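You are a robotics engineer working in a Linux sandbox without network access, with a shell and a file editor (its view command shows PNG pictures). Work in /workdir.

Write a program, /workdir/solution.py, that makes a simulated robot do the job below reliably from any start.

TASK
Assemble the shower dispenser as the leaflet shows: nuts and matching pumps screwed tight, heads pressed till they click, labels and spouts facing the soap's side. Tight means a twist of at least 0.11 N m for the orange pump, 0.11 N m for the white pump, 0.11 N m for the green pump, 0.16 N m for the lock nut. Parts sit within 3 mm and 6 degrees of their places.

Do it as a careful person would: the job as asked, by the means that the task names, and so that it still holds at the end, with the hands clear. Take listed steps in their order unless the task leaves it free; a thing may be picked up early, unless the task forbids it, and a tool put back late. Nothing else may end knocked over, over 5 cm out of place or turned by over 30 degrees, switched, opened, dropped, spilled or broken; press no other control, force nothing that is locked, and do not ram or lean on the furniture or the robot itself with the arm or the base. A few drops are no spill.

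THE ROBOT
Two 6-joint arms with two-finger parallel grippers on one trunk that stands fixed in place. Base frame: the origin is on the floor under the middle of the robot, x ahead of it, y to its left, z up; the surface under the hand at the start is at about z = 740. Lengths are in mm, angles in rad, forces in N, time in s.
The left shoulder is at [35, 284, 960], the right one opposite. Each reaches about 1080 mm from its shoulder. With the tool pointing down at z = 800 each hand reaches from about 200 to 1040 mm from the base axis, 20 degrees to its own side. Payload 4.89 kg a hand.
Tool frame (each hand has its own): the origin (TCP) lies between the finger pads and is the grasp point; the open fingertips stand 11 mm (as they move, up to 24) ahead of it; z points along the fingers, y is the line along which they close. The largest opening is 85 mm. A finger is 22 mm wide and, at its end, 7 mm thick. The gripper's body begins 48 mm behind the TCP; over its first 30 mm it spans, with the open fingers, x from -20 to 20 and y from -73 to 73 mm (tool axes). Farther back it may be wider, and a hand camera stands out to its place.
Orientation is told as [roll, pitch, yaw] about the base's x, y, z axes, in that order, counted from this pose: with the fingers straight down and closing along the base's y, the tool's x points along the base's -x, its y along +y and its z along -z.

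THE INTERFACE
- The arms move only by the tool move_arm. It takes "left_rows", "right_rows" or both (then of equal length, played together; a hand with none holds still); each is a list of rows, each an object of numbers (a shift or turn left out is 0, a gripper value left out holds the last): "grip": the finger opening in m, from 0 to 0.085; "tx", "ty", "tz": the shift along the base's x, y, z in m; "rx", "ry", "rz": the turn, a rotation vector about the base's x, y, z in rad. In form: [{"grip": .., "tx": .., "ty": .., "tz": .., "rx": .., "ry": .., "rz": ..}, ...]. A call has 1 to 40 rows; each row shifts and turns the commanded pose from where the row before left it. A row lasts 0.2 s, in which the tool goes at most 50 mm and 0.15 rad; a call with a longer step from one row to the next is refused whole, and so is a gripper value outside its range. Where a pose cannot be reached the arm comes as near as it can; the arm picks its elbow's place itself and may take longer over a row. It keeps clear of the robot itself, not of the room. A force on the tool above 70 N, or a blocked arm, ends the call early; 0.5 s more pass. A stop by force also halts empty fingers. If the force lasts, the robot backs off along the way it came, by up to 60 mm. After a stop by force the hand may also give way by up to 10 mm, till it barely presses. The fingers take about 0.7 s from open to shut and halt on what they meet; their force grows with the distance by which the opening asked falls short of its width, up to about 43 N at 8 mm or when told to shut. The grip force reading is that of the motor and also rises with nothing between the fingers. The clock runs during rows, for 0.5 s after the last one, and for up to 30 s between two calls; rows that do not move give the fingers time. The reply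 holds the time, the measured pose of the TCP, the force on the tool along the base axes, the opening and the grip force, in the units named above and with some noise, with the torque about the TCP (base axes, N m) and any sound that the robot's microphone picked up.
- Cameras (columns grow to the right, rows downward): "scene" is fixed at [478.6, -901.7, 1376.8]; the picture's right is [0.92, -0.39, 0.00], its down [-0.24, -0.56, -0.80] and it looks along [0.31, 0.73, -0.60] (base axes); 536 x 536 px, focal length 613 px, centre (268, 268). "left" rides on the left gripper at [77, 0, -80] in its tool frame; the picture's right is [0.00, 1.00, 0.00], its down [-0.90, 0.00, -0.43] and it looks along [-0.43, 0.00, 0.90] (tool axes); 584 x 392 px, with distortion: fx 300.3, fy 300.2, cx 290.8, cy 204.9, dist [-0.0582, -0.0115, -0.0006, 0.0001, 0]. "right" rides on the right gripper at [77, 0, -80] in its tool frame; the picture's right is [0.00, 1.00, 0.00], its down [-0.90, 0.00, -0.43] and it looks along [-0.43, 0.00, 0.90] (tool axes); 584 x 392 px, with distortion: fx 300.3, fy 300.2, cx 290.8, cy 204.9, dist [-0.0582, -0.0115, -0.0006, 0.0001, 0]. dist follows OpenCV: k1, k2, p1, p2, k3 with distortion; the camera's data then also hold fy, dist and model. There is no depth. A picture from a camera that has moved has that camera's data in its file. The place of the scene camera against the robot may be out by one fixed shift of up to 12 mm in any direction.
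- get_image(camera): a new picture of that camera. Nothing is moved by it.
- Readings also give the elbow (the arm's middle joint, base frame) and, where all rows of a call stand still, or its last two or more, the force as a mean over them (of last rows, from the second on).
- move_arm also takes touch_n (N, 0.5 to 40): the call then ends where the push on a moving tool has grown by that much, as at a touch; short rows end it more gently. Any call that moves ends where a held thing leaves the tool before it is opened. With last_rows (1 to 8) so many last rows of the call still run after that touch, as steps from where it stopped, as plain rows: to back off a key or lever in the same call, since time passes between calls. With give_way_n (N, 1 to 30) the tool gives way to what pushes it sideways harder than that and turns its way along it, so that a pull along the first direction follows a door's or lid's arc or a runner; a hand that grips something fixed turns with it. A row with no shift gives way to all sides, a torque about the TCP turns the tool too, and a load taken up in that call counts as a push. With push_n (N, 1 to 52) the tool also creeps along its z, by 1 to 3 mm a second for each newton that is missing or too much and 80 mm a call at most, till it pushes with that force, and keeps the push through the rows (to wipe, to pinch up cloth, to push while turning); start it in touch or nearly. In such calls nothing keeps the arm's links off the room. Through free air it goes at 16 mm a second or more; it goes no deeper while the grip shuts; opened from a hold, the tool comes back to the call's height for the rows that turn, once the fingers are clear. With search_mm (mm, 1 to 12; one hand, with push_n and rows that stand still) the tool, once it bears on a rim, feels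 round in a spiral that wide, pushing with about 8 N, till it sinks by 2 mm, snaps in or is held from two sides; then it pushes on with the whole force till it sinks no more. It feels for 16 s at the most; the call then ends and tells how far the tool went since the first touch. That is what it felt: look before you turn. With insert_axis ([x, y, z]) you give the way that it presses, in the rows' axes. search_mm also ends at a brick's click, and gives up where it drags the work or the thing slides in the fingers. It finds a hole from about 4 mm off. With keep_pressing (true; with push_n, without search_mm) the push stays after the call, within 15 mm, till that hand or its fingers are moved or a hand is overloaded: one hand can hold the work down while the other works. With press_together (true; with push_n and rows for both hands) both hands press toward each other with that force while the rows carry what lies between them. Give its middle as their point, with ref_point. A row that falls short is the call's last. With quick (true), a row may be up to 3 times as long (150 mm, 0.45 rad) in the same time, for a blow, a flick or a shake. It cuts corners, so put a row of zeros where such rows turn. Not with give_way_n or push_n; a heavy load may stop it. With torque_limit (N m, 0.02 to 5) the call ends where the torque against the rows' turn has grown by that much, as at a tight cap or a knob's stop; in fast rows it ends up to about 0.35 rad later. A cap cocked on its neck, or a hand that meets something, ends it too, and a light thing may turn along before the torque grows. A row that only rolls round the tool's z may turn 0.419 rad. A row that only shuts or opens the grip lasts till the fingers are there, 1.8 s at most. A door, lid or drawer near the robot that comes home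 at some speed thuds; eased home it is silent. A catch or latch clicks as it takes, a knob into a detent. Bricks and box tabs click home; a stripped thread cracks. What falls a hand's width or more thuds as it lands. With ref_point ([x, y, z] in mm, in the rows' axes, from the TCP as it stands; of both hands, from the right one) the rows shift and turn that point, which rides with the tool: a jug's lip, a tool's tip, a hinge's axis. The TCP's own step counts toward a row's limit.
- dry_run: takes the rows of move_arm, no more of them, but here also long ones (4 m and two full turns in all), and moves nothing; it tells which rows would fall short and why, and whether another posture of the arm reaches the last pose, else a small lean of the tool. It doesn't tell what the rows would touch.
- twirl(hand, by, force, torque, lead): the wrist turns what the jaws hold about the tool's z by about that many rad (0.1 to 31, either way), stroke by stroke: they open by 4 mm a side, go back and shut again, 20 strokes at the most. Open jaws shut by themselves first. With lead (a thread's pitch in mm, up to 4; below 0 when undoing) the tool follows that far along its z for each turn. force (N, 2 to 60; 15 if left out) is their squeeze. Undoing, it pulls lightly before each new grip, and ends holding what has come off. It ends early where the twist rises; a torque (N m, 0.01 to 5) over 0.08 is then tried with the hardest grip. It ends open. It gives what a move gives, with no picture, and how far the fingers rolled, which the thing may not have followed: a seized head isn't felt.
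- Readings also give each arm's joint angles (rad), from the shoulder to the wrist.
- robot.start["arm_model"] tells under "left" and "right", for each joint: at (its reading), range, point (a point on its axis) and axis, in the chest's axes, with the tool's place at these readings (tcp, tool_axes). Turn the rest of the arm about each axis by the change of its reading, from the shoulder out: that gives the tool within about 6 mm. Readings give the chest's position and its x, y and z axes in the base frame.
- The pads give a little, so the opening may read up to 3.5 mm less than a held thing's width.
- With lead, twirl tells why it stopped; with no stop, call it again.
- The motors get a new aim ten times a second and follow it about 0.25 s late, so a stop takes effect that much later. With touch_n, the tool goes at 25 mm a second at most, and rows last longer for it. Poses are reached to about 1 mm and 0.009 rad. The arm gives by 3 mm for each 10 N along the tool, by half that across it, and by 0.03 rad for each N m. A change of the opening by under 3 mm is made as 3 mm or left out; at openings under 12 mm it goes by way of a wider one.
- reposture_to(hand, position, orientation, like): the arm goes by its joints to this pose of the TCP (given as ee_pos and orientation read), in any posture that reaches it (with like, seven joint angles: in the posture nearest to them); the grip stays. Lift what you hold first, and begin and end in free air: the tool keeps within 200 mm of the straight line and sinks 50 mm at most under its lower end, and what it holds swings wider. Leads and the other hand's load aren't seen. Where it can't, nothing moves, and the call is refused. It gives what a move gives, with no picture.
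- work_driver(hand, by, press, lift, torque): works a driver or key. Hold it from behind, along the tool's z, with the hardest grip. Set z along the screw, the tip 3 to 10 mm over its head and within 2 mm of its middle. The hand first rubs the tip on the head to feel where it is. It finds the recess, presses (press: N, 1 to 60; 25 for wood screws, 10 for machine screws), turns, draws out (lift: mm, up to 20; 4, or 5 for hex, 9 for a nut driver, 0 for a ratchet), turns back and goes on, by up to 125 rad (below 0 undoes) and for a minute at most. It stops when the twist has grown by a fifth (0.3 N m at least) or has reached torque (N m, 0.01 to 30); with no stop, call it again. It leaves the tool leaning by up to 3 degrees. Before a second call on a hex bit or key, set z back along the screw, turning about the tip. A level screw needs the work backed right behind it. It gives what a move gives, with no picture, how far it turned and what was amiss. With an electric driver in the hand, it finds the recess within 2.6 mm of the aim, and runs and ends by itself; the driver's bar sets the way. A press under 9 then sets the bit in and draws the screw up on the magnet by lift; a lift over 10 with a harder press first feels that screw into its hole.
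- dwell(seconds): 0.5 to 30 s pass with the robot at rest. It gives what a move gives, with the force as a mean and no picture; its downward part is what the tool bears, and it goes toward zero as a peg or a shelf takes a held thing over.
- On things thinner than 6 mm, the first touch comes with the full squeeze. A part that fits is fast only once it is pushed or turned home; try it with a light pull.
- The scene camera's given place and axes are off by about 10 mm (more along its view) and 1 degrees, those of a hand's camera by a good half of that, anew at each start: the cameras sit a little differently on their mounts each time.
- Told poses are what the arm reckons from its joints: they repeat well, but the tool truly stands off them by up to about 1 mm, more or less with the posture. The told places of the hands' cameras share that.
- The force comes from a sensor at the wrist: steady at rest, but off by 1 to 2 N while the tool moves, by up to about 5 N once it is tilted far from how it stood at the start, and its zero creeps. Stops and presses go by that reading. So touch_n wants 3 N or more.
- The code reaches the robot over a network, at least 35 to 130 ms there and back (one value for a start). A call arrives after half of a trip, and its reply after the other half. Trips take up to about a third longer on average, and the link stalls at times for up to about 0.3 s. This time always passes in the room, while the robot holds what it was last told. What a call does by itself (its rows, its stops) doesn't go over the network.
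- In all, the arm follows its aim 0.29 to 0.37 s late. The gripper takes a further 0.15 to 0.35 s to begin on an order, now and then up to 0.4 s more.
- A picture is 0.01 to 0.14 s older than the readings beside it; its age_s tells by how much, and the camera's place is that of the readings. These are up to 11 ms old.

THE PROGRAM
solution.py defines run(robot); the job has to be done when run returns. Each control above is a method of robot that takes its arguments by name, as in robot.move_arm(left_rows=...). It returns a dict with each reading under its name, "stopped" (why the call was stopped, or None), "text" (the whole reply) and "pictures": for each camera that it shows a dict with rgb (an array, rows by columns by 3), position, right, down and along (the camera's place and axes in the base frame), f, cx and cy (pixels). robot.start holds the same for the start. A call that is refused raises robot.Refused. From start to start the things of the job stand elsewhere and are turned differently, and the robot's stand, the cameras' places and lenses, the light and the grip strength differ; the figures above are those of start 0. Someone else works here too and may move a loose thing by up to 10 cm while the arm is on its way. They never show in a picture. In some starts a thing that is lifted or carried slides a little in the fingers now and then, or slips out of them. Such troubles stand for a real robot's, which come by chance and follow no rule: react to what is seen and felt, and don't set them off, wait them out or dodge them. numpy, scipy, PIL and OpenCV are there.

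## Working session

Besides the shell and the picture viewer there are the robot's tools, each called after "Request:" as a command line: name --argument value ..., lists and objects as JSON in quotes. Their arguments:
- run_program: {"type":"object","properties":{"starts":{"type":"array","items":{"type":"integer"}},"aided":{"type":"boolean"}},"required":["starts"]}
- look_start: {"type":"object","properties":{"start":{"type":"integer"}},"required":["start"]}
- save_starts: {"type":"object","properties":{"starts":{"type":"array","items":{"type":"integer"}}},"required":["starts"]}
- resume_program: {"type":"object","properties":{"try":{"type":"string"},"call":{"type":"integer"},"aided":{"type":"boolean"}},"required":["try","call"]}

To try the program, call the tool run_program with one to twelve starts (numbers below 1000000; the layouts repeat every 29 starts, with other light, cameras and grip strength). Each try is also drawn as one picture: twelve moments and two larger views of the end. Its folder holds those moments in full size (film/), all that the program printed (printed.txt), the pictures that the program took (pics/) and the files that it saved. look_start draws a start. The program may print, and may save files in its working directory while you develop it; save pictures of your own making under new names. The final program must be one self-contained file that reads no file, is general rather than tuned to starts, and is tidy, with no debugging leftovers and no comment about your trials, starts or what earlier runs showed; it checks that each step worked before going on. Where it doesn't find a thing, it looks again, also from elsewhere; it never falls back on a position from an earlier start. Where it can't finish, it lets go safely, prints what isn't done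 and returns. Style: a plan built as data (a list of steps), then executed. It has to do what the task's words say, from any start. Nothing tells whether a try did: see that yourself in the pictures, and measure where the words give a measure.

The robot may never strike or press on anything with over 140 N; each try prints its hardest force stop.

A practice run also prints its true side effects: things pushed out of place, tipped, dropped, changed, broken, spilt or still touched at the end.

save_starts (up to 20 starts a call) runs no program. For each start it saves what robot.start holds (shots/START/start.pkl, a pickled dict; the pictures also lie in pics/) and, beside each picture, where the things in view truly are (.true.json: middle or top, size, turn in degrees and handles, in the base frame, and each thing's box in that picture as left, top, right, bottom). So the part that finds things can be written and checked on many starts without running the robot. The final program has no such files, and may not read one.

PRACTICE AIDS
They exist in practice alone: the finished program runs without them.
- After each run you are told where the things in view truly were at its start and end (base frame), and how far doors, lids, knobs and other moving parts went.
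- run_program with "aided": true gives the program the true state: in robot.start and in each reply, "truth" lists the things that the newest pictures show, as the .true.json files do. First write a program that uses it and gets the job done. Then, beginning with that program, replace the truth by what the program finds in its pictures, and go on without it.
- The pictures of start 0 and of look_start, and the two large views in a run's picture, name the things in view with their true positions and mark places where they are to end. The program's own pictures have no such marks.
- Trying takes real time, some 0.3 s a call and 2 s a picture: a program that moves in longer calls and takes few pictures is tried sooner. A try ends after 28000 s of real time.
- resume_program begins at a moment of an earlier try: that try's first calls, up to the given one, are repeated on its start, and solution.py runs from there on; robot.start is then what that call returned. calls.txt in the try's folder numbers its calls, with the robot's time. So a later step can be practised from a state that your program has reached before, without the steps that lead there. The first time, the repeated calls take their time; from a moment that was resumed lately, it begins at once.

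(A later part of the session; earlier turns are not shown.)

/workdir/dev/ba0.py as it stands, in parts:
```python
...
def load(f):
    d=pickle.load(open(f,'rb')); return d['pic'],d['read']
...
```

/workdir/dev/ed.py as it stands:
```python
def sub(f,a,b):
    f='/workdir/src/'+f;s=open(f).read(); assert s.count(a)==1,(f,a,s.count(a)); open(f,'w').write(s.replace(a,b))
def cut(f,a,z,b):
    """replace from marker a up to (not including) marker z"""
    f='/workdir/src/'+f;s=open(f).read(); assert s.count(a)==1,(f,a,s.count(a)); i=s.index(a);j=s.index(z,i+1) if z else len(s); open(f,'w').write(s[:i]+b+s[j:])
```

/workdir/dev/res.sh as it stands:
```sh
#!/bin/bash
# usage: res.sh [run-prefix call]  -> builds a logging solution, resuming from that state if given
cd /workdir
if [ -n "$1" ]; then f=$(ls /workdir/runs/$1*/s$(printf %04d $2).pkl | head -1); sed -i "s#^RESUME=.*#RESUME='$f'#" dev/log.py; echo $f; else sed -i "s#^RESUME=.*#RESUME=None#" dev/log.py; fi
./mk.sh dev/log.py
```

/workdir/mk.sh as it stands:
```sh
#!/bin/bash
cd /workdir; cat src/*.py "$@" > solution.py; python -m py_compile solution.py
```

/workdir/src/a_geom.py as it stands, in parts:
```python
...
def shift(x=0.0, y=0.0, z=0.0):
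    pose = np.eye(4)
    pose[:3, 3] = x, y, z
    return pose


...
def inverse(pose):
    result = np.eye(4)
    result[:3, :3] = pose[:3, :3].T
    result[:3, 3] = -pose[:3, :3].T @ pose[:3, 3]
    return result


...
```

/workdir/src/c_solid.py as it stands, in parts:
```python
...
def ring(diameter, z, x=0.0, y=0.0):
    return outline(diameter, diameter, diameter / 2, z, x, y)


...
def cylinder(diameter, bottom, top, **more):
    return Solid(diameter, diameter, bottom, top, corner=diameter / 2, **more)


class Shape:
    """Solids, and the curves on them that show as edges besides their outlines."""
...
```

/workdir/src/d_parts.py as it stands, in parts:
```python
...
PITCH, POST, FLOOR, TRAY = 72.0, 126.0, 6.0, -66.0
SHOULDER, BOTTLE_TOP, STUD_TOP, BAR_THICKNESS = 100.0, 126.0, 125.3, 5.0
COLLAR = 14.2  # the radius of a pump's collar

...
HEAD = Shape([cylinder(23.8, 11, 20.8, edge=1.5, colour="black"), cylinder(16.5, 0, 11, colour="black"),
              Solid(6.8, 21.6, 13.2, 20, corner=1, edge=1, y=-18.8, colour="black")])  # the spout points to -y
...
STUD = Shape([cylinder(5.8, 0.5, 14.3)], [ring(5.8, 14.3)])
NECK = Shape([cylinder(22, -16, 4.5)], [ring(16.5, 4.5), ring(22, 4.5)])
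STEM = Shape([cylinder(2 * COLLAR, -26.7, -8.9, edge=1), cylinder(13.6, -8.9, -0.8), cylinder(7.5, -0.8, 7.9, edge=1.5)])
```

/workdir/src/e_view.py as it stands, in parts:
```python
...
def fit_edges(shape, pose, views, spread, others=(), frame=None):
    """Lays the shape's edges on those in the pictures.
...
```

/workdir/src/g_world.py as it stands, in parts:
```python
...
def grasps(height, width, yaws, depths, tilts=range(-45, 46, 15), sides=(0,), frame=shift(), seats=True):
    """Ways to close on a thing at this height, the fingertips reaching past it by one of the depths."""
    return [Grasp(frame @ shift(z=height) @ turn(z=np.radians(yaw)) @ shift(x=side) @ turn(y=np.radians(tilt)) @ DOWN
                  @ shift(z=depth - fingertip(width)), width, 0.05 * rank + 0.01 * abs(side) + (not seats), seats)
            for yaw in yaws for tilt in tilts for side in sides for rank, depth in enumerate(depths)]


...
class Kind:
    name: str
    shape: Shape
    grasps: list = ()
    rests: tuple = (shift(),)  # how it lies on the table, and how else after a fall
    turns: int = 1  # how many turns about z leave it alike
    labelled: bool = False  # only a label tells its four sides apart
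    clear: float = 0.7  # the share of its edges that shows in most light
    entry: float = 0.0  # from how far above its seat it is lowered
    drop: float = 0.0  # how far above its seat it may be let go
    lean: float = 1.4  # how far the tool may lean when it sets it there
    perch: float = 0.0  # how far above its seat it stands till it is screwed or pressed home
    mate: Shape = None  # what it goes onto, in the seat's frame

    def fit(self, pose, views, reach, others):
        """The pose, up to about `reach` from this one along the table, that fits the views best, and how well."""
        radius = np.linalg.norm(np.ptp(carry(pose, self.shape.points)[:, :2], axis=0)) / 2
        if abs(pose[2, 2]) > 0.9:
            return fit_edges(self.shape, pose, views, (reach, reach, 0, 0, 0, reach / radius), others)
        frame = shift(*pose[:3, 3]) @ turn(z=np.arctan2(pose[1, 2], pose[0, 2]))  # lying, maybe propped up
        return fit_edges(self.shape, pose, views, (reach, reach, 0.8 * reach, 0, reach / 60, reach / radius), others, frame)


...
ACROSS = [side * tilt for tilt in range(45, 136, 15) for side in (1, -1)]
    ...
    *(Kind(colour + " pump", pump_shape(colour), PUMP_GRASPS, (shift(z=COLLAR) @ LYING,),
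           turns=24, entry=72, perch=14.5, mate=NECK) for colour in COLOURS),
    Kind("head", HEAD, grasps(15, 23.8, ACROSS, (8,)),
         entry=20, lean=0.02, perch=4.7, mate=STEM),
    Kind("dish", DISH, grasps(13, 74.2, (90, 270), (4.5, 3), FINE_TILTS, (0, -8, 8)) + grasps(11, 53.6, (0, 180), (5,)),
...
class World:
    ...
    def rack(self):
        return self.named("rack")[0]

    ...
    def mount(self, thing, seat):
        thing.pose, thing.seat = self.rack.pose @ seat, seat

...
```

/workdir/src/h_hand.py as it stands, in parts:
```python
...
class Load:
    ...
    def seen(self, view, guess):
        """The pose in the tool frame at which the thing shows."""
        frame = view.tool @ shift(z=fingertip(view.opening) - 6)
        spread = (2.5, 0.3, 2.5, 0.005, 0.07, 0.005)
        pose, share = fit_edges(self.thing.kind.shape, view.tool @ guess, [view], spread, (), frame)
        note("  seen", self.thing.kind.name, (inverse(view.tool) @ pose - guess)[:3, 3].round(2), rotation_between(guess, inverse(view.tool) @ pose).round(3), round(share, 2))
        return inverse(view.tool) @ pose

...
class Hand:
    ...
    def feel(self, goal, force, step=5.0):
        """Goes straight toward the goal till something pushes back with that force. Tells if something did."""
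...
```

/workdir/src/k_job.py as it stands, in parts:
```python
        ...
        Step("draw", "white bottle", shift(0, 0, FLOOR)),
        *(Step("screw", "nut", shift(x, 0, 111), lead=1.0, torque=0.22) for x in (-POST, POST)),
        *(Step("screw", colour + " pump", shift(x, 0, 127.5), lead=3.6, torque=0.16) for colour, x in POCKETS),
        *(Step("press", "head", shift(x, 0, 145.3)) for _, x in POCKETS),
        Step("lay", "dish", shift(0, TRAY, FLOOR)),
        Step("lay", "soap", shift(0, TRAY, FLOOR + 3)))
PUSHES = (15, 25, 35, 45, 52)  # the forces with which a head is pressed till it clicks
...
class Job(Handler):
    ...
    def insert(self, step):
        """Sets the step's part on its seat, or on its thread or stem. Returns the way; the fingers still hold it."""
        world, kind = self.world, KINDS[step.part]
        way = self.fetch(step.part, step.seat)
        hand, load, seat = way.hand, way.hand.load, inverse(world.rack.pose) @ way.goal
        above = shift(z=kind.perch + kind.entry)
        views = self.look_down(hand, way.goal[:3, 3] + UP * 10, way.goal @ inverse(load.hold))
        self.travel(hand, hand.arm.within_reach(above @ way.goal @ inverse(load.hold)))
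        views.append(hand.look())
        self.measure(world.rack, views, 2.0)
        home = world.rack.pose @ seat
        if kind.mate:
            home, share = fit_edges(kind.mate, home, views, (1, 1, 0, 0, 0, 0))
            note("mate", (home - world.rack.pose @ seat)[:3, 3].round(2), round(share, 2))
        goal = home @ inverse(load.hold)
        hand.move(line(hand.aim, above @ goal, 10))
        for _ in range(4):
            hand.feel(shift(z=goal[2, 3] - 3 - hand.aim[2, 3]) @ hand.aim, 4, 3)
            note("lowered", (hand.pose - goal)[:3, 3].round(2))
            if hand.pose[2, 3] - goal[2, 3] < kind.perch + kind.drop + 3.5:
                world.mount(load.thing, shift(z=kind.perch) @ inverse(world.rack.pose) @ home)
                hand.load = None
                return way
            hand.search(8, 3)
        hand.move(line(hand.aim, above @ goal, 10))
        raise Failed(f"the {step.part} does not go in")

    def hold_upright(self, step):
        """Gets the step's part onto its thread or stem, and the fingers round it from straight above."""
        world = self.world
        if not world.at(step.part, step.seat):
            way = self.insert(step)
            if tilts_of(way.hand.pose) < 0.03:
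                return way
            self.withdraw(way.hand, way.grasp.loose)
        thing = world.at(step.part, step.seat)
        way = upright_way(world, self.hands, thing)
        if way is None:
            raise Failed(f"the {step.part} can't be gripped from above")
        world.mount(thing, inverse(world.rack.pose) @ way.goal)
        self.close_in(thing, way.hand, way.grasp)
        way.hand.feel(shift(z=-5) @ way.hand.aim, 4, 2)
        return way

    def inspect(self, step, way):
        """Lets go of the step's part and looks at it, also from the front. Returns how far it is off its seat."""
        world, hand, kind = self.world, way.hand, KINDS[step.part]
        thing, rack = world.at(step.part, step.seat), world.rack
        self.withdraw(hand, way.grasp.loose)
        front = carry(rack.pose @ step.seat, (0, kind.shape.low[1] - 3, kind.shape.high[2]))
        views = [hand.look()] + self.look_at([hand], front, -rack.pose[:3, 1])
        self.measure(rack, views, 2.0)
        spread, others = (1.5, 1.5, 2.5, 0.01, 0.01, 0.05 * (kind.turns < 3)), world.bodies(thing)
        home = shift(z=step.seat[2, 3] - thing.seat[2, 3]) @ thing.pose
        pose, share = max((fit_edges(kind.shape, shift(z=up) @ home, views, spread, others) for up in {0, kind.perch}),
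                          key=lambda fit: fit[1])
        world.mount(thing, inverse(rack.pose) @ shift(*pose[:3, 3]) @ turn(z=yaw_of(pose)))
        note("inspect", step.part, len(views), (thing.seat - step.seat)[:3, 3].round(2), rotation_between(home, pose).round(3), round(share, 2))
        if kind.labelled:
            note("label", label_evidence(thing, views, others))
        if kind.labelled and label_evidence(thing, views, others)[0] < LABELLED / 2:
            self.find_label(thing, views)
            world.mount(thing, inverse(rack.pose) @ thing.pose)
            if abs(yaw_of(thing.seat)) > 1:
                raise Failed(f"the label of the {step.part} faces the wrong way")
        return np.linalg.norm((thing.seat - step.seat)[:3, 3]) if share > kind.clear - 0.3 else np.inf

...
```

View /workdir/pics/m.png

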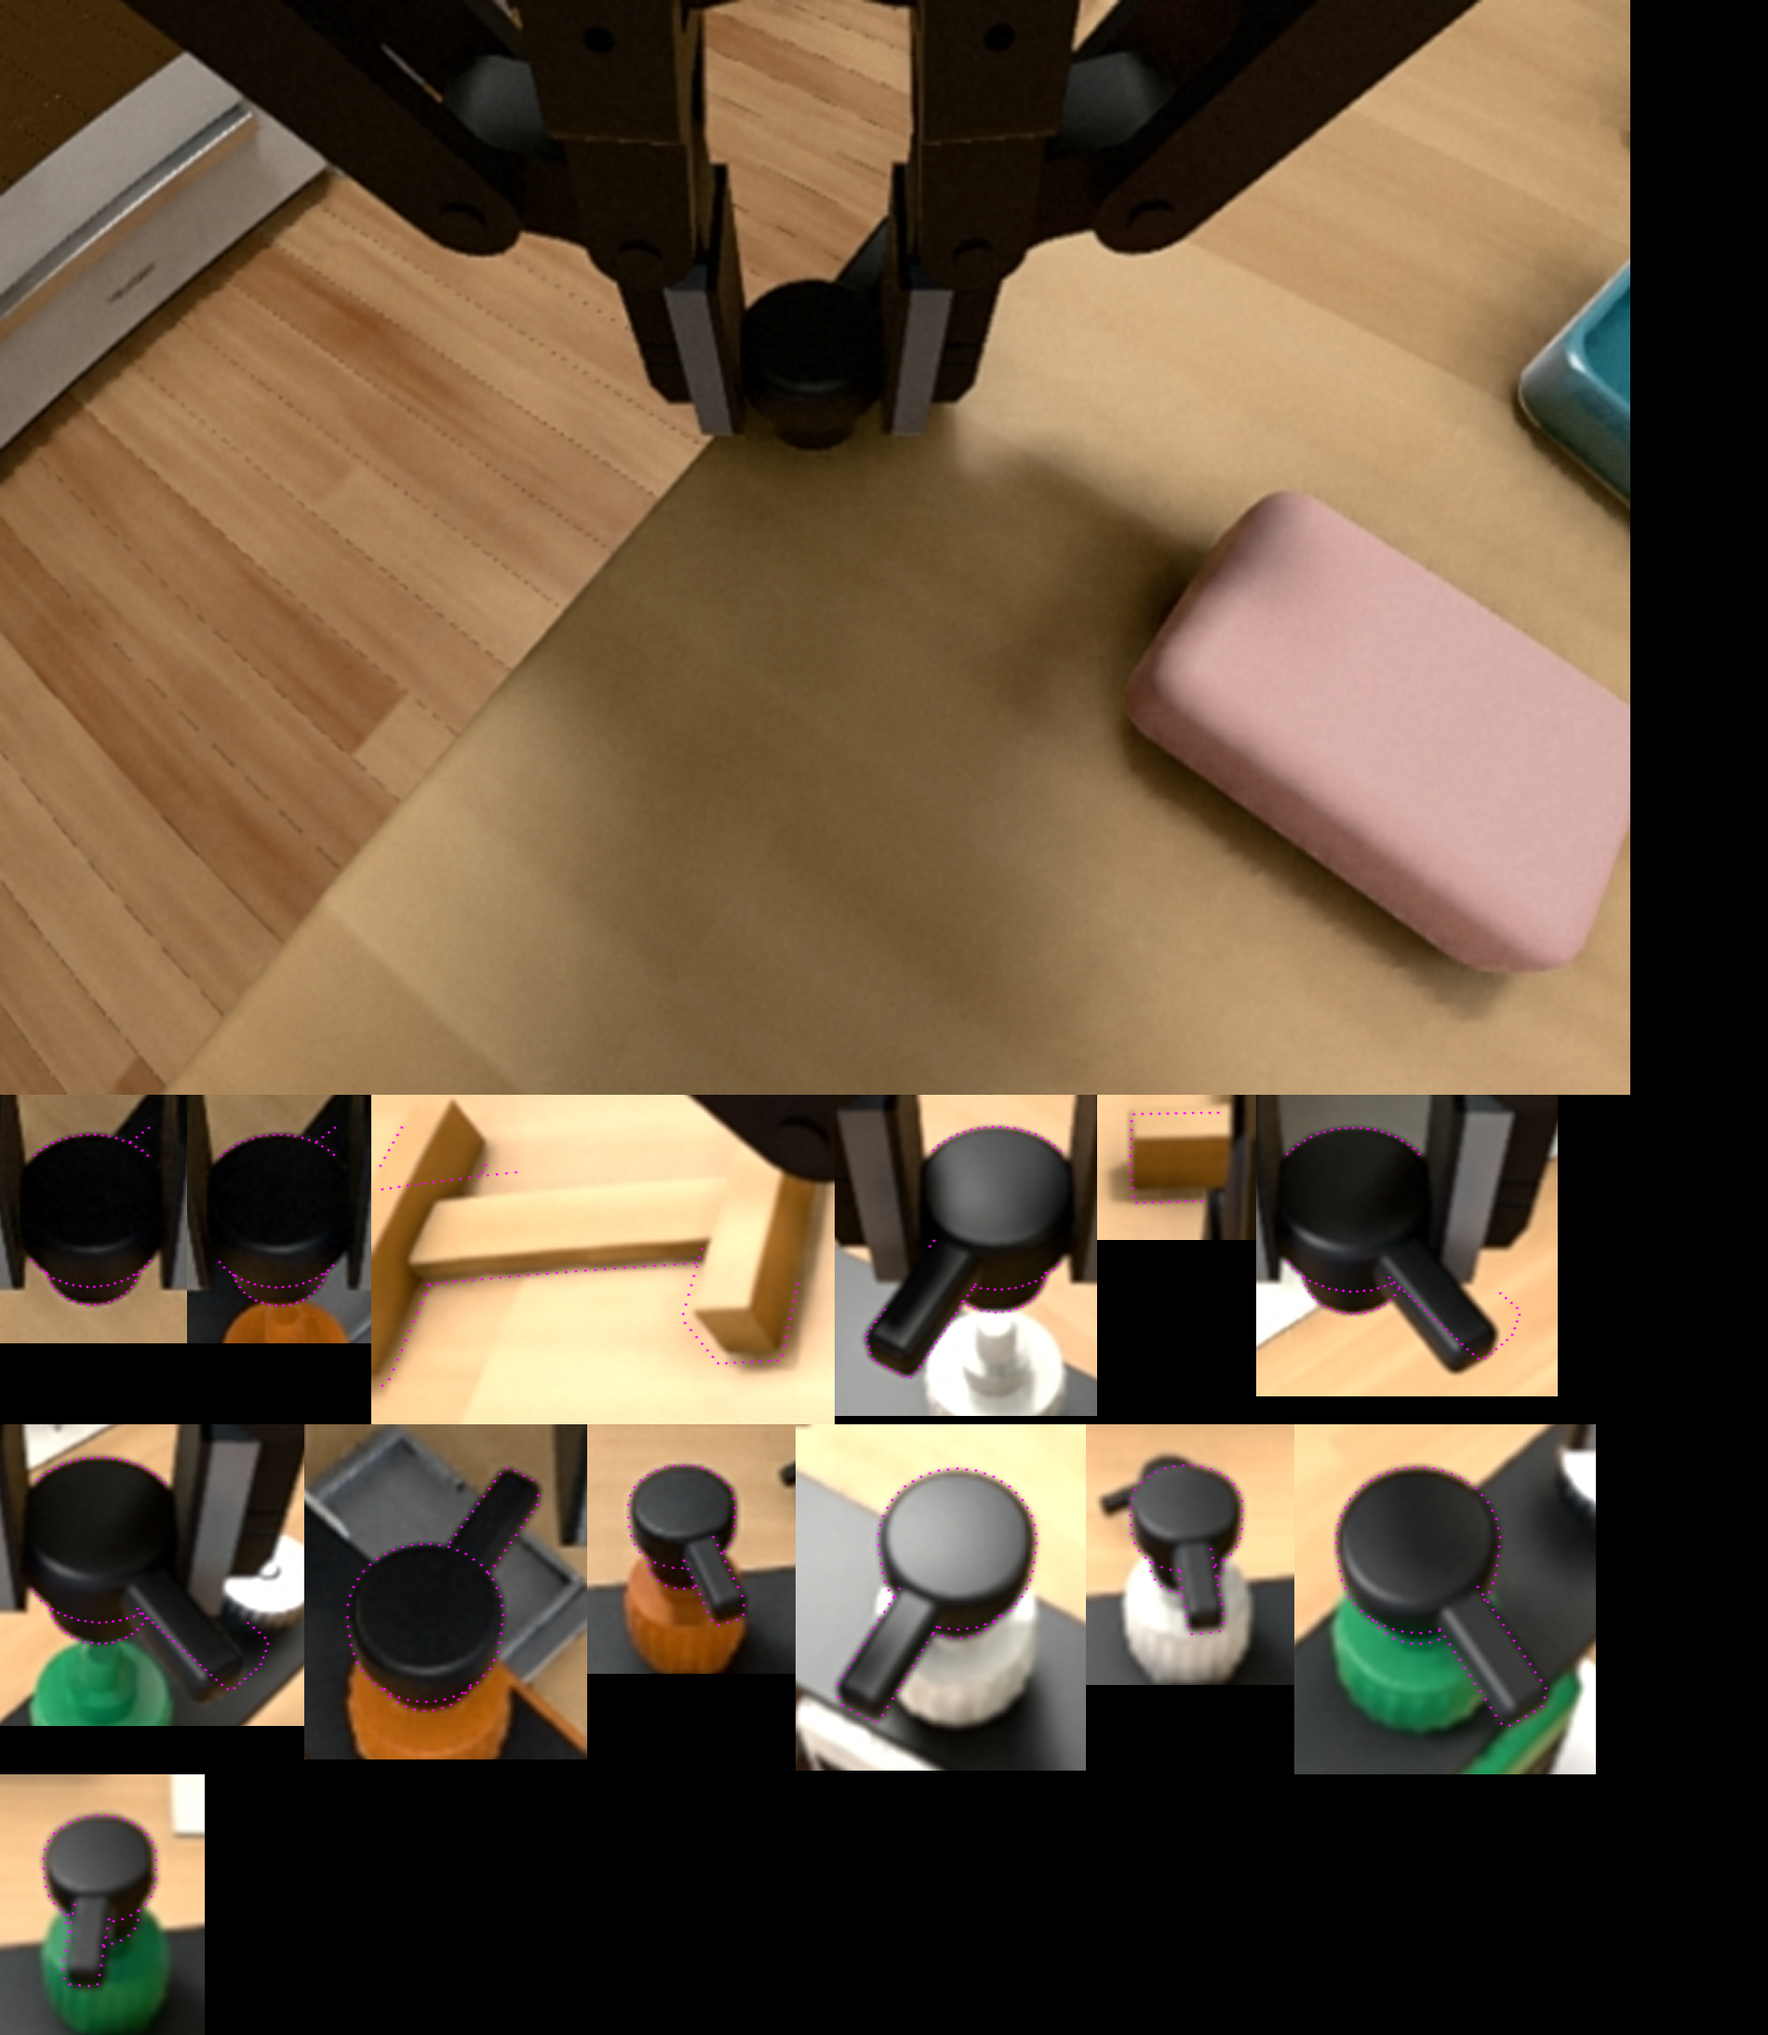

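```bash
cd /workdir && cat > dev/e1.py <<'EOF'
exec(open('/workdir/dev/ed.py').read())
sub('g_world.py','''    Kind("head", HEAD, grasps(15, 23.8, ACROSS, (8,)),
         entry=20, lean=0.02, perch=4.7, mate=STEM),''','''    Kind("head", HEAD, grasps(15, 23.8, [side * yaw for yaw in range(62, 119, 14) for side in (1, -1)], (8,)),
         swivel=0.08, entry=20, lean=0.02, perch=5.9, mate=STEM),''')
sub('g_world.py','perch=14.5, mate=NECK','perch=15.5, mate=NECK')
sub('g_world.py','''    entry: float = 0.0  #''','''    swivel: float = 0.005  # how far it may turn about the tool's axis between the fingers
    entry: float = 0.0  #''')
sub('d_parts.py','''COLLAR = 14.2''','''NUT_SEAT, PUMP_SEAT, HEAD_SEAT, SOAP_SEAT = 111.0, 126.5, 143.7, 10.3
COLLAR = 14.2''')
cut('d_parts.py','NECK = Shape(',None,'''NECK = Shape([cylinder(22, -15, 5.5)], [ring(16.5, 5.5), ring(22, 5.5)])
STEM = Shape([cylinder(2 * COLLAR, -26.1, -8.3, edge=1), cylinder(13.6, -8.3, -0.2), cylinder(7.5, -0.2, 8.5, edge=1.5)])
''')
sub('k_job.py','shift(x, 0, 111)','shift(x, 0, NUT_SEAT)')
sub('k_job.py','shift(x, 0, 127.5)','shift(x, 0, PUMP_SEAT)')
sub('k_job.py','shift(x, 0, 145.3)','shift(x, 0, HEAD_SEAT)')
sub('k_job.py','shift(0, TRAY, FLOOR + 3)','shift(0, TRAY, SOAP_SEAT)')
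sub('k_job.py','way.hand.feel(shift(z=-5) @ way.hand.aim, 4, 2)','way.hand.feel(shift(z=-9) @ way.hand.aim, 4, 2)')
sub('k_job.py','''            if hand.pose[2, 3] - goal[2, 3] < kind.perch + kind.drop + 3.5:
                world.mount(load.thing, shift(z=kind.perch) @ inverse(world.rack.pose) @ home)''','''            height = hand.pose[2, 3] - goal[2, 3]
            if height < kind.perch + kind.drop + 3.5:
                world.mount(load.thing, shift(z=np.clip(height, 0, kind.perch)) @ inverse(world.rack.pose) @ home)''')
sub('h_hand.py','''        spread = (2.5, 0.3, 2.5, 0.005, 0.07, 0.005)
        pose, share = fit_edges(self.thing.kind.shape, view.tool @ guess, [view], spread, (), frame)
''','''        kind = self.thing.kind
        pose, share = fit_edges(kind.shape, view.tool @ guess, [view], (2.5, 0.3, 2.5, 0.005, 0.07, kind.swivel), (), frame)
''')
sub('k_job.py','0.05 * (kind.turns < 3))','max(0.05, 2 * kind.swivel) * (kind.turns < 3))')
EOF
python dev/e1.py && grep -n "ACROSS" src/*.py && sed -n 1,200p runs/024_start0/log.txt | cut -c1-220 | sed -n '1,75p;140,200p'
```

```text
src/g_world.py:57:ACROSS = [side * tilt for tilt in range(45, 136, 15) for side in (1, -1)]
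src/g_world.py:59:               + grasps(0, 2 * COLLAR, (-15, 15, 165, 195), (6,), ACROSS, seats=False)
src/g_world.py:61:               + grasps(-23, 10, (0, 180), (7,), ACROSS, seats=False))
[163 640s] ===== screw screw the orange pump at x = -72 mm of the rack
[163 640s] take orange pump right tilts 0.26 1.31 width 28.4 to [804. -30. 868.]
[167 648s] measure orange pump 2 [ 0.06  0.   -0.44] [ 0.    0.01 -0.  ] 0.78
[169 652s] feel None [-0.05  0.1  -0.1 ] [-0.2 -0.8  0.5]
[170 654s] gripped orange pump 28.8 [ 0.  -0.5  0.9] [-0.02  0.   -0.11]
[171 654s]   seen orange pump [-1.08  0.12  1.33] [-0.   -0.05  0.  ] 0.86
[174 661s]   seen orange pump [ 1.61 -0.24 -1.78] [ 0.    0.02 -0.  ] 0.83
[176 666s]   seen orange pump [0.12 0.27 0.26] [ 0.   -0.03 -0.  ] 0.77
[176 666s] measure rack 1 [-0.23  0.41  0.  ] [0. 0. 0.] 0.81
[176 666s] mate [ 0.76 -0.27  0.  ] 0.73
[178 674s] feel stopped in row 27 (right hand): the force on the tool change [ 0.13 -0.05 16.04] [-0.6  1.3 -0.7]
[178 674s] lowered [-0.07 -0.07 13.04]
[185 695s] measure rack 2 [ 0.01 -0.38  0.  ] [ 0.  0. -0.] 0.87
[187 699s] feel None [ 0.07 -0.19  0.66] [ 0.  -0.4  0.1]
[188 700s] gripped orange pump 28.8 [ 0.  -0.4  0. ] [-0.13 -0.15 -0.66]
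[189 702s] feel None [ 0.17 -0.19  2.26] [-0.1 -0.3  3.1]
[190 768s] twirl {'hand': 'left', 'by': 22.528535701141124, 'force': 15, 'torque': 0.16, 'lead': 3.6} -> [803.0, -29.8, 889.3] [0.005, -0.012, -3.007] 43.1 {'fingers rolled': 18.326, 'strokes': 7}
[190 768s] twirled 4.96
[191 795s] twirl {'hand': 'left', 'by': 10.660296787579563, 'force': 15, 'torque': 0.16, 'lead': 3.6} -> [802.9, -30.3, 888.1] [-0.011, -0.014, -1.993] 42.0 {'fingers rolled': 2.234, 'strokes': 3, 'stopped': 'the twist a
[191 795s] twirled 3.76
[196 804s] measure rack 2 [-0.2   0.24  0.  ] [ 0.  0. -0.] 0.9
[196 804s] inspect orange pump 2 [ 0.17 -0.36 -1.99] [0. 0. 0.] 0.84
[196 804s] ===== screw screw the white pump at x = 0 mm of the rack
[196 804s] take white pump right tilts 0.01 0.0 width 28.4 to [628. -16. 754.]
[201 826s] measure white pump 2 [ 0.06 -0.12 -0.34] [-0.01  0.01 -0.  ] 0.85
[203 830s] feel None [-0.21 -0.47 -0.01] [-0.4 -0.4  0.2]
[204 832s] gripped white pump 28.8 [-0.4 -0.4  0.2] [ 0.45 -0.25  0.01]
[205 832s]   seen white pump [-0.11  0.11  0.92] [0.   0.06 0.  ] 0.85
[208 841s]   seen white pump [-0.02 -0.31  0.21] [-0.   -0.07 -0.01] 0.81
[210 845s] feel stopped in row 8 (right hand): the force on the tool changed [-0.09  0.19  3.86] [-0.3 -1.   0.8]
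[212 848s] take white pump right tilts 0.79 0.79 width 28.4 to [ 813. -101.  868.]
[216 857s] measure white pump 2 [ 0.57 -0.91  2.56] [ 0.02  0.01 -0.01] 0.88
[218 861s] feel None [ 0.19  0.18 -0.32] [-0.9 -1.  -0.3]
[219 862s] gripped white pump 28.8 [-0.8 -0.5  1.2] [-0.16 -0.39  0.01]
[220 862s]   seen white pump [-0.54 -0.19  0.94] [ 0.   -0.01 -0.  ] 0.86
[223 872s]   seen white pump [-0.53  0.05 -0.37] [-0. -0.  0.] 0.84
[225 877s]   seen white pump [-0.59  0.04 -0.05] [-0.    0.08  0.  ] 0.79
[225 877s] measure rack 2 [ 0.38 -0.5   0.  ] [ 0.  0. -0.] 0.74
[225 877s] mate [ 0.79 -0.41  0.  ] 0.61
[227 884s] feel stopped in row 27 (right hand): the force on the tool change [-0.42 -0.28 17.84] [-0.1 -0.6  0.7]
[227 884s] lowered [-0.51 -0.39 14.84]
[233 896s] measure rack 2 [-0.18  0.27  0.  ] [0. 0. 0.] 0.86
[235 900s] feel None [ 0.11 -0.4  -0.14] [ 0.3 -1.   0. ]
[236 901s] gripped white pump 29.1 [-0.8 -0.9 -0.5] [-0.22 -0.23 -0.16]
[237 903s] feel stopped in row 3 (right hand): the force on the tool changed [ 0.01 -0.4   5.16] [-0.4 -0.8 -0.1]
[238 970s] twirl {'hand': 'right', 'by': 27.58999053192464, 'force': 15, 'torque': 0.16, 'lead': 3.6} -> [812.2, -101.5, 889.9] [-0.007, 0.009, -2.485] 43.7 {'fingers rolled': 17.802, 'strokes': 7}
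[238 970s] twirled 5.56
[239 996s] twirl {'hand': 'right', 'by': 11.7074943387762, 'force': 15, 'torque': 0.16, 'lead': 3.6} -> [812.3, -101.6, 889.0] [0.014, 0.012, -1.458] 42.3 {'fingers rolled': 2.234, 'strokes': 3, 'stopped': 'the twist at 
[239 996s] twirled 4.66
[244 1004s] measure rack 2 [ 0.21 -0.06  0.  ] [ 0.  0. -0.] 0.83
[244 1004s] inspect white pump 2 [ 0.04 -0.15 -1.11] [ 0.  0. -0.] 0.74
[244 1004s] ===== screw screw the green pump at x = 72 mm of the rack
[244 1004s] take green pump right tilts 0.53 1.05 width 28.4 to [ 822. -173.  868.]
[248 1013s] measure green pump 2 [-0.16  0.24  0.54] [-0.01 -0.01  0.  ] 0.9
[250 1017s] feel None [-0.2  -0.37 -0.46] [ 0.2  0.7 -1.2]
[251 1018s] gripped green pump 28.8 [ 0.6  0.9 -0.5] [-0.3  -0.27  0.02]
[252 1018s]   seen green pump [-0.33  0.04  0.38] [-0.   -0.01  0.  ] 0.87
[255 1025s]   seen green pump [ 0.14 -0.04 -0.13] [ 0.   -0.01 -0.  ] 0.85
[257 1030s]   seen green pump [-0.65 -0.26  0.41] [ 0.   -0.02 -0.01] 0.76
[257 1030s] measure rack 1 [-0.12  0.    0.  ] [0. 0. 0.] 0.89
[257 1030s] mate [ 0.59 -0.96  0.  ] 0.73
[259 1038s] feel stopped in row 28 (right hand): the force on the tool change [-0.32  0.11 10.73] [0.2 0.8 0.2]
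[259 1038s] lowered [-0.28  0.25  7.73]
[265 1050s] measure rack 2 [0. 0. 0.] [ 0.  0. -0.] 0.9
[267 1054s] feel None [-0.1   0.01 -0.04] [0.5 0.3 0.1]
[268 1056s] gripped green pump 28.8 [0.6 0.1 0. ] [0.01 0.01 0.04]
[269 1058s] feel stopped in row 3 (right hand): the force on the tool changed [-0.    0.01  4.96] [0.5 0.1 0.4]
[270 1124s] twirl {'hand': 'right', 'by': 27.24092468152569, 'force': 15, 'torque': 0.16, 'lead': 3.6} -> [821.8, -173.1, 891.1] [-0.016, -0.009, -2.491] 43.7 {'fingers rolled': 17.279, 'strokes': 7}
[270 1124s] twirled 6.76
[271 1148s] twirl {'hand': 'right', 'by': 13.801889441169475, 'force': 15, 'torque': 0.16, 'lead': 3.6} -> [822.1, -173.2, 890.4] [-0.012, 0.009, -1.08] 43.1 {'fingers rolled': 1.484, 'strokes': 3, 'stopped': 'the twist 
[271 1148s] twirled 6.06
[276 1156s] measure rack 2 [ 0.07 -0.13  0.  ] [0. 0. 0.] 0.8
[276 1156s] inspect green pump 2 [-0.05 -0.26 -2.16] [ 0.  0. -0.] 0.86
[276 1156s] ===== press press the head at x = -72 mm of the rack
[276 1156s] take head left tilts 0.0 0.0 width 23.8 to [804. -30. 885.]
[377 1366s] inspect head 2 [-1.17 -0.67 -1.51] [-0.    0.   -0.01] 0.64
[377 1366s] ===== lay lay the dish at x = 0 mm of the rack
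[377 1366s] take dish left tilts 0.28 0.28 width 74.2 to [ 747. -110.  746.]
[382 1384s] measure dish 2 [-0.34 -0.58  0.  ] [0. 0. 0.] 0.77
[384 1388s] feel None [ 0.01 -0.97  0.03] [-0.5 -1.4  0.6]
[385 1389s] gripped dish 74.8 [-0.9 -1.3  0.8] [-0.39 -0.49 -0.02]
[386 1389s]   seen dish [0.48 0.16 0.24] [-0. -0.  0.] 0.77
[389 1397s]   seen dish [ 0.22 -0.14 -0.63] [ 0.   -0.01 -0.  ] 0.81
[391 1402s]   seen dish [ 0.19  0.11 -1.  ] [-0.  0. -0.] 0.85
[391 1402s] measure rack 2 [-0.06  0.16  0.  ] [0. 0. 0.] 0.85
[393 1406s] feel stopped in row 9 (left hand): the force on the tool changed  [ 0.41 -0.02 10.1 ] [-0.2 -1.5  0.1]
[393 1406s] lowered [ 0.54 -0.08  7.1 ]
[394 1410s] move_arm {'push_n': 8, 'search_mm': 3, 'insert_axis': [0, 0, -1]} -> [736.7, -111.0, 770.7] [0.004, -0.274, 0.131] 74.8 {'stopped': 'stopped in row 3 (left hand): it sank and bears again, or is held from two 
[394 1410s] search [[-0.3, 0.9, -6.7]] it sank and bears again, or is held from [-0.4 -1.3  0.9]
[395 1411s] feel stopped in row 2 (left hand): the force on the tool changed  [-0.1  0.   3. ] [-0.8 -0.9  0.9]
[395 1411s] lowered [0.04 0.42 0.  ]
[400 1418s] measure rack 2 [0.05 0.3  0.  ] [0. 0. 0.] 0.89
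[400 1418s] inspect dish 2 [-0.88  0.08 -0.22] [-0.    0.01 -0.01] 0.85
[400 1418s] ===== lay lay the soap at x = 0 mm of the rack
[400 1418s] take soap right tilts 0.28 0.28 width 60.8 to [ 747. -110.  749.]
[406 1440s] measure soap 2 [ 0.06 -0.64  0.  ] [ 0.  0. -0.] 0.93
[408 1444s] feel None [ 0.23 -0.48 -0.05] [ 0.  -0.4 -0.1]
[409 1445s] gripped soap 61.9 [-0.1 -0.3  0. ] [-0.39 -0.46 -0.04]
[410 1445s]   seen soap [ 1.21 -0.   -1.74] [-0.    0.06  0.  ] 0.98
[413 1453s]   seen soap [-0.2 -0.  -0.1] [ 0.   -0.01  0.  ] 0.93
[415 1458s]   seen soap [ 0.24 -0.03 -0.5 ] [ 0. -0. -0.] 0.96
[415 1458s] measure rack 2 [-0.05 -0.38  0.  ] [ 0.  0. -0.] 0.8
[417 1462s] feel stopped in row 12 (right hand): the force on the tool change [0.07 0.32 7.6 ] [ 0.  -0.7  1.4]
[417 1462s] lowered [0.19 0.15 4.6 ]
[422 1469s] measure rack 2 [0.3  0.05 0.  ] [0. 0. 0.] 0.85
[422 1469s] inspect soap 2 [-1.52 -0.8   2.7 ] [-0. -0.  0.] 1.0
```

```bash
cd /workdir && dev/res.sh && grep -n "^RESUME" solution.py
```

```text
1756:RESUME=None
```

Request:
run_program --starts '[123,133,118,130]'

```text
start 123: the program ran to its end; ended at 2329 s after 808 calls; force stops 0; side effects: shower dish is still touched; picture: runs/025_start123/film.png
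truly, at the start (base frame, mm): shower rack middle [871.0, -113.0, 803.0], turned -91.0 degrees; shampoo bottle middle [1024.0, -242.0, 803.0], turned -26.0 degrees; conditioner bottle middle [834.0, -552.0, 803.0], turned -52.0 degrees; body wash bottle middle [879.0, -368.0, 803.0], turned 67.0 degrees; lock bar middle [753.0, 113.0, 754.0], turned -90.0 degrees; teal soap dish middle [889.0, 141.0, 748.0], turned 22.0 degrees; pink soap middle [1003.0, -79.0, 751.0], turned -141.0 degrees; orange pump middle [713.0, -461.0, 754.0], turned -127.0 degrees; pump head middle [985.0, 22.0, 750.0], turned 4.0 degrees; white pump middle [751.0, -201.0, 754.0], turned 180.0 degrees; pump head middle [889.0, 220.0, 750.0], turned 9.0 degrees; green pump middle [975.0, -545.0, 754.0], turned -85.0 degrees; pump head middle [750.0, -72.0, 750.0], turned 68.0 degrees; lock nut middle [759.0, -134.0, 747.0], turned 171.0 degrees; lock nut middle [710.0, -297.0, 747.0], turned 87.0 degrees; bar rest middle [753.0, 113.0, 746.0], turned -90.0 degrees
truly, at the end (base frame, mm): shower rack middle [813.0, -113.0, 803.0], turned -92.0 degrees; shampoo bottle middle [847.0, -41.0, 809.0], turned -93.0 degrees; conditioner bottle middle [845.0, -114.0, 809.0], turned -90.0 degrees; body wash bottle middle [842.0, -185.0, 809.0], turned -93.0 degrees; lock bar middle [845.0, -114.0, 849.0], turned -92.0 degrees; teal soap dish middle [434.0, -559.0, 1097.0], turned 90.0 degrees; pink soap middle [949.0, -70.0, 751.0], turned -90.0 degrees; orange pump middle [847.0, -41.0, 844.0], turned -68.0 degrees; pump head middle [833.0, -185.0, 894.0], turned -92.0 degrees; white pump middle [845.0, -114.0, 844.0], turned 169.0 degrees; pump head middle [836.0, -114.0, 894.0], turned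 -92.0 degrees; green pump middle [842.0, -185.0, 844.0], turned 100.0 degrees; pump head middle [838.0, -41.0, 894.0], turned -95.0 degrees; lock nut middle [849.0, 12.0, 858.0], turned 60.0 degrees; lock nut middle [841.0, -240.0, 858.0], turned 104.0 degrees
[154] Mishap: stopped in row 4 (left hand): the held thing left the tool; the commanded pose is now the measured one
[257] Mishap: the fingers missed the nut
[378] Mishap: the orange pump is not where it was
[449] Mishap: the orange pump is not where it was
[743] Mishap: the dish does not sit right
[807] Mishap: there is no clear path
[807] Mishap: there is no clear path
[807] Mishap: there is no clear path
[807] Giving up (too many mishaps). Not done: lay the dish at x = 0 mm of the rack; lay the soap at x = 0 mm of the rack
[807] Mishap: there is no clear path
calls 808, real 2791s, cpu 102s

start 133: the program ran to its end; ended at 1924 s after 584 calls; force stops 0; side effects: none; picture: runs/025_start133/film.png
truly, at the start (base frame, mm): shower rack middle [785.0, 49.0, 803.0], turned 91.0 degrees; shampoo bottle middle [908.0, -94.0, 803.0], turned -163.0 degrees; conditioner bottle middle [790.0, -178.0, 803.0], turned -39.0 degrees; body wash bottle middle [909.0, -180.0, 803.0], turned -109.0 degrees; lock bar middle [660.0, 282.0, 754.0], turned -89.0 degrees; teal soap dish middle [825.0, 335.0, 748.0], turned 27.0 degrees; pink soap middle [920.0, 80.0, 751.0], turned 89.0 degrees; orange pump middle [630.0, -55.0, 754.0], turned 32.0 degrees; pump head middle [926.0, 198.0, 750.0], turned -170.0 degrees; white pump middle [819.0, -367.0, 754.0], turned 100.0 degrees; pump head middle [787.0, 240.0, 750.0], turned 56.0 degrees; green pump middle [883.0, -303.0, 754.0], turned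 133.0 degrees; pump head middle [649.0, 79.0, 750.0], turned 70.0 degrees; lock nut middle [642.0, 2.0, 747.0], turned 16.0 degrees; lock nut middle [610.0, -173.0, 747.0], turned -139.0 degrees; pump holder middle [695.0, -245.0, 777.0], turned -90.0 degrees
truly, at the end (base frame, mm): shower rack middle [763.0, 48.0, 803.0], turned 90.0 degrees; shampoo bottle middle [731.0, -24.0, 809.0], turned 90.0 degrees; conditioner bottle middle [731.0, 49.0, 809.0], turned 91.0 degrees; body wash bottle middle [731.0, 121.0, 809.0], turned 91.0 degrees; lock bar middle [731.0, 48.0, 849.0], turned -90.0 degrees; teal soap dish middle [797.0, 47.0, 754.0], turned -90.0 degrees; pink soap middle [795.0, 49.0, 761.0], turned -90.0 degrees; orange pump middle [731.0, -24.0, 844.0], turned -133.0 degrees; pump head middle [740.0, 121.0, 894.0], turned 90.0 degrees; white pump middle [731.0, 49.0, 844.0], turned -150.0 degrees; pump head middle [740.0, 49.0, 894.0], turned 88.0 degrees; green pump middle [731.0, 121.0, 844.0], turned 24.0 degrees; pump head middle [740.0, -24.0, 894.0], turned 90.0 degrees; lock nut middle [731.0, 174.0, 858.0], turned 34.0 degrees; lock nut middle [730.0, -78.0, 858.0], turned -133.0 degrees
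[263] Mishap: the green pump is not where it was
[335] Mishap: the green pump is not where it was
[508] Mishap: there is no room for the hand
calls 584, real 2425s, cpu 89s

start 118: the program ran to its end; ended at 1817 s after 538 calls; force stops 0; side effects: none; picture: runs/025_start118/film.png
truly, at the start (base frame, mm): shower rack middle [763.0, -65.0, 803.0], turned -90.0 degrees; shampoo bottle middle [903.0, -489.0, 803.0], turned 83.0 degrees; conditioner bottle middle [709.0, -489.0, 803.0], turned 142.0 degrees; body wash bottle middle [880.0, -396.0, 803.0], turned -101.0 degrees; lock bar middle [642.0, 122.0, 754.0], turned -92.0 degrees; teal soap dish middle [846.0, 222.0, 748.0], turned -173.0 degrees; pink soap middle [905.0, -26.0, 751.0], turned -133.0 degrees; orange pump middle [815.0, -340.0, 754.0], turned -44.0 degrees; pump head middle [900.0, 51.0, 750.0], turned -6.0 degrees; white pump middle [932.0, -223.0, 754.0], turned 55.0 degrees; pump head middle [828.0, 148.0, 750.0], turned 127.0 degrees; green pump middle [853.0, -136.0, 754.0], turned 177.0 degrees; pump head middle [719.0, 213.0, 750.0], turned 6.0 degrees; lock nut middle [662.0, -203.0, 747.0], turned -168.0 degrees; lock nut middle [886.0, -164.0, 747.0], turned 2.0 degrees; bar rest middle [642.0, 122.0, 746.0], turned -92.0 degrees
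truly, at the end (base frame, mm): shower rack middle [762.0, -64.0, 803.0], turned -90.0 degrees; shampoo bottle middle [794.0, 8.0, 809.0], turned -90.0 degrees; conditioner bottle middle [795.0, -63.0, 809.0], turned -89.0 degrees; body wash bottle middle [794.0, -136.0, 809.0], turned -90.0 degrees; lock bar middle [794.0, -64.0, 849.0], turned -90.0 degrees; teal soap dish middle [727.0, -63.0, 754.0], turned -90.0 degrees; pink soap middle [729.0, -64.0, 761.0], turned -90.0 degrees; orange pump middle [794.0, 8.0, 844.0], turned 174.0 degrees; pump head middle [785.0, -136.0, 894.0], turned -92.0 degrees; white pump middle [795.0, -63.0, 844.0], turned 151.0 degrees; pump head middle [786.0, -64.0, 894.0], turned -89.0 degrees; green pump middle [794.0, -136.0, 844.0], turned -135.0 degrees; pump head middle [785.0, 8.0, 894.0], turned -89.0 degrees; lock nut middle [794.0, 62.0, 858.0], turned -159.0 degrees; lock nut middle [794.0, -190.0, 858.0], turned -169.0 degrees
[420] Mishap: the dish does not go in
calls 538, real 2370s, cpu 74s

start 130: the program ran to its end; ended at 1502 s after 417 calls; force stops 0; side effects: none; picture: runs/025_start130/film.png
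truly, at the start (base frame, mm): shower rack middle [763.0, -165.0, 803.0], turned -90.0 degrees; shampoo bottle middle [896.0, -481.0, 803.0], turned -151.0 degrees; conditioner bottle middle [731.0, -634.0, 803.0], turned 74.0 degrees; body wash bottle middle [857.0, -390.0, 803.0], turned 79.0 degrees; lock bar middle [654.0, 74.0, 754.0], turned -90.0 degrees; teal soap dish middle [914.0, 86.0, 748.0], turned 15.0 degrees; pink soap middle [804.0, 66.0, 751.0], turned -105.0 degrees; orange pump middle [776.0, -454.0, 754.0], turned -115.0 degrees; pump head middle [927.0, -20.0, 750.0], turned 34.0 degrees; white pump middle [628.0, -567.0, 762.0], turned -68.0 degrees; pump head middle [904.0, -84.0, 750.0], turned 105.0 degrees; green pump middle [622.0, -197.0, 754.0], turned 112.0 degrees; pump head middle [751.0, 180.0, 750.0], turned 50.0 degrees; lock nut middle [779.0, -361.0, 747.0], turned -53.0 degrees; lock nut middle [848.0, -566.0, 747.0], turned -121.0 degrees; bar rest middle [654.0, 74.0, 746.0], turned -90.0 degrees
truly, at the end (base frame, mm): shower rack middle [761.0, -165.0, 803.0], turned -90.0 degrees; shampoo bottle middle [794.0, -93.0, 809.0], turned -90.0 degrees; conditioner bottle middle [794.0, -165.0, 809.0], turned -90.0 degrees; body wash bottle middle [793.0, -237.0, 809.0], turned -91.0 degrees; lock bar middle [793.0, -166.0, 849.0], turned -90.0 degrees; teal soap dish middle [727.0, -166.0, 754.0], turned 90.0 degrees; pink soap middle [727.0, -164.0, 761.0], turned -90.0 degrees; orange pump middle [794.0, -93.0, 844.0], turned -9.0 degrees; pump head middle [784.0, -237.0, 894.0], turned -90.0 degrees; white pump middle [794.0, -165.0, 844.0], turned -137.0 degrees; pump head middle [785.0, -165.0, 894.0], turned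 -90.0 degrees; green pump middle [793.0, -237.0, 844.0], turned -105.0 degrees; pump head middle [785.0, -93.0, 894.0], turned -90.0 degrees; lock nut middle [793.0, -291.0, 858.0], turned -84.0 degrees; lock nut middle [794.0, -39.0, 858.0], turned -110.0 degrees; pump holder middle [680.0, -490.0, 777.0], turned -94.0 degrees
calls 417, real 1973s, cpu 66s
```

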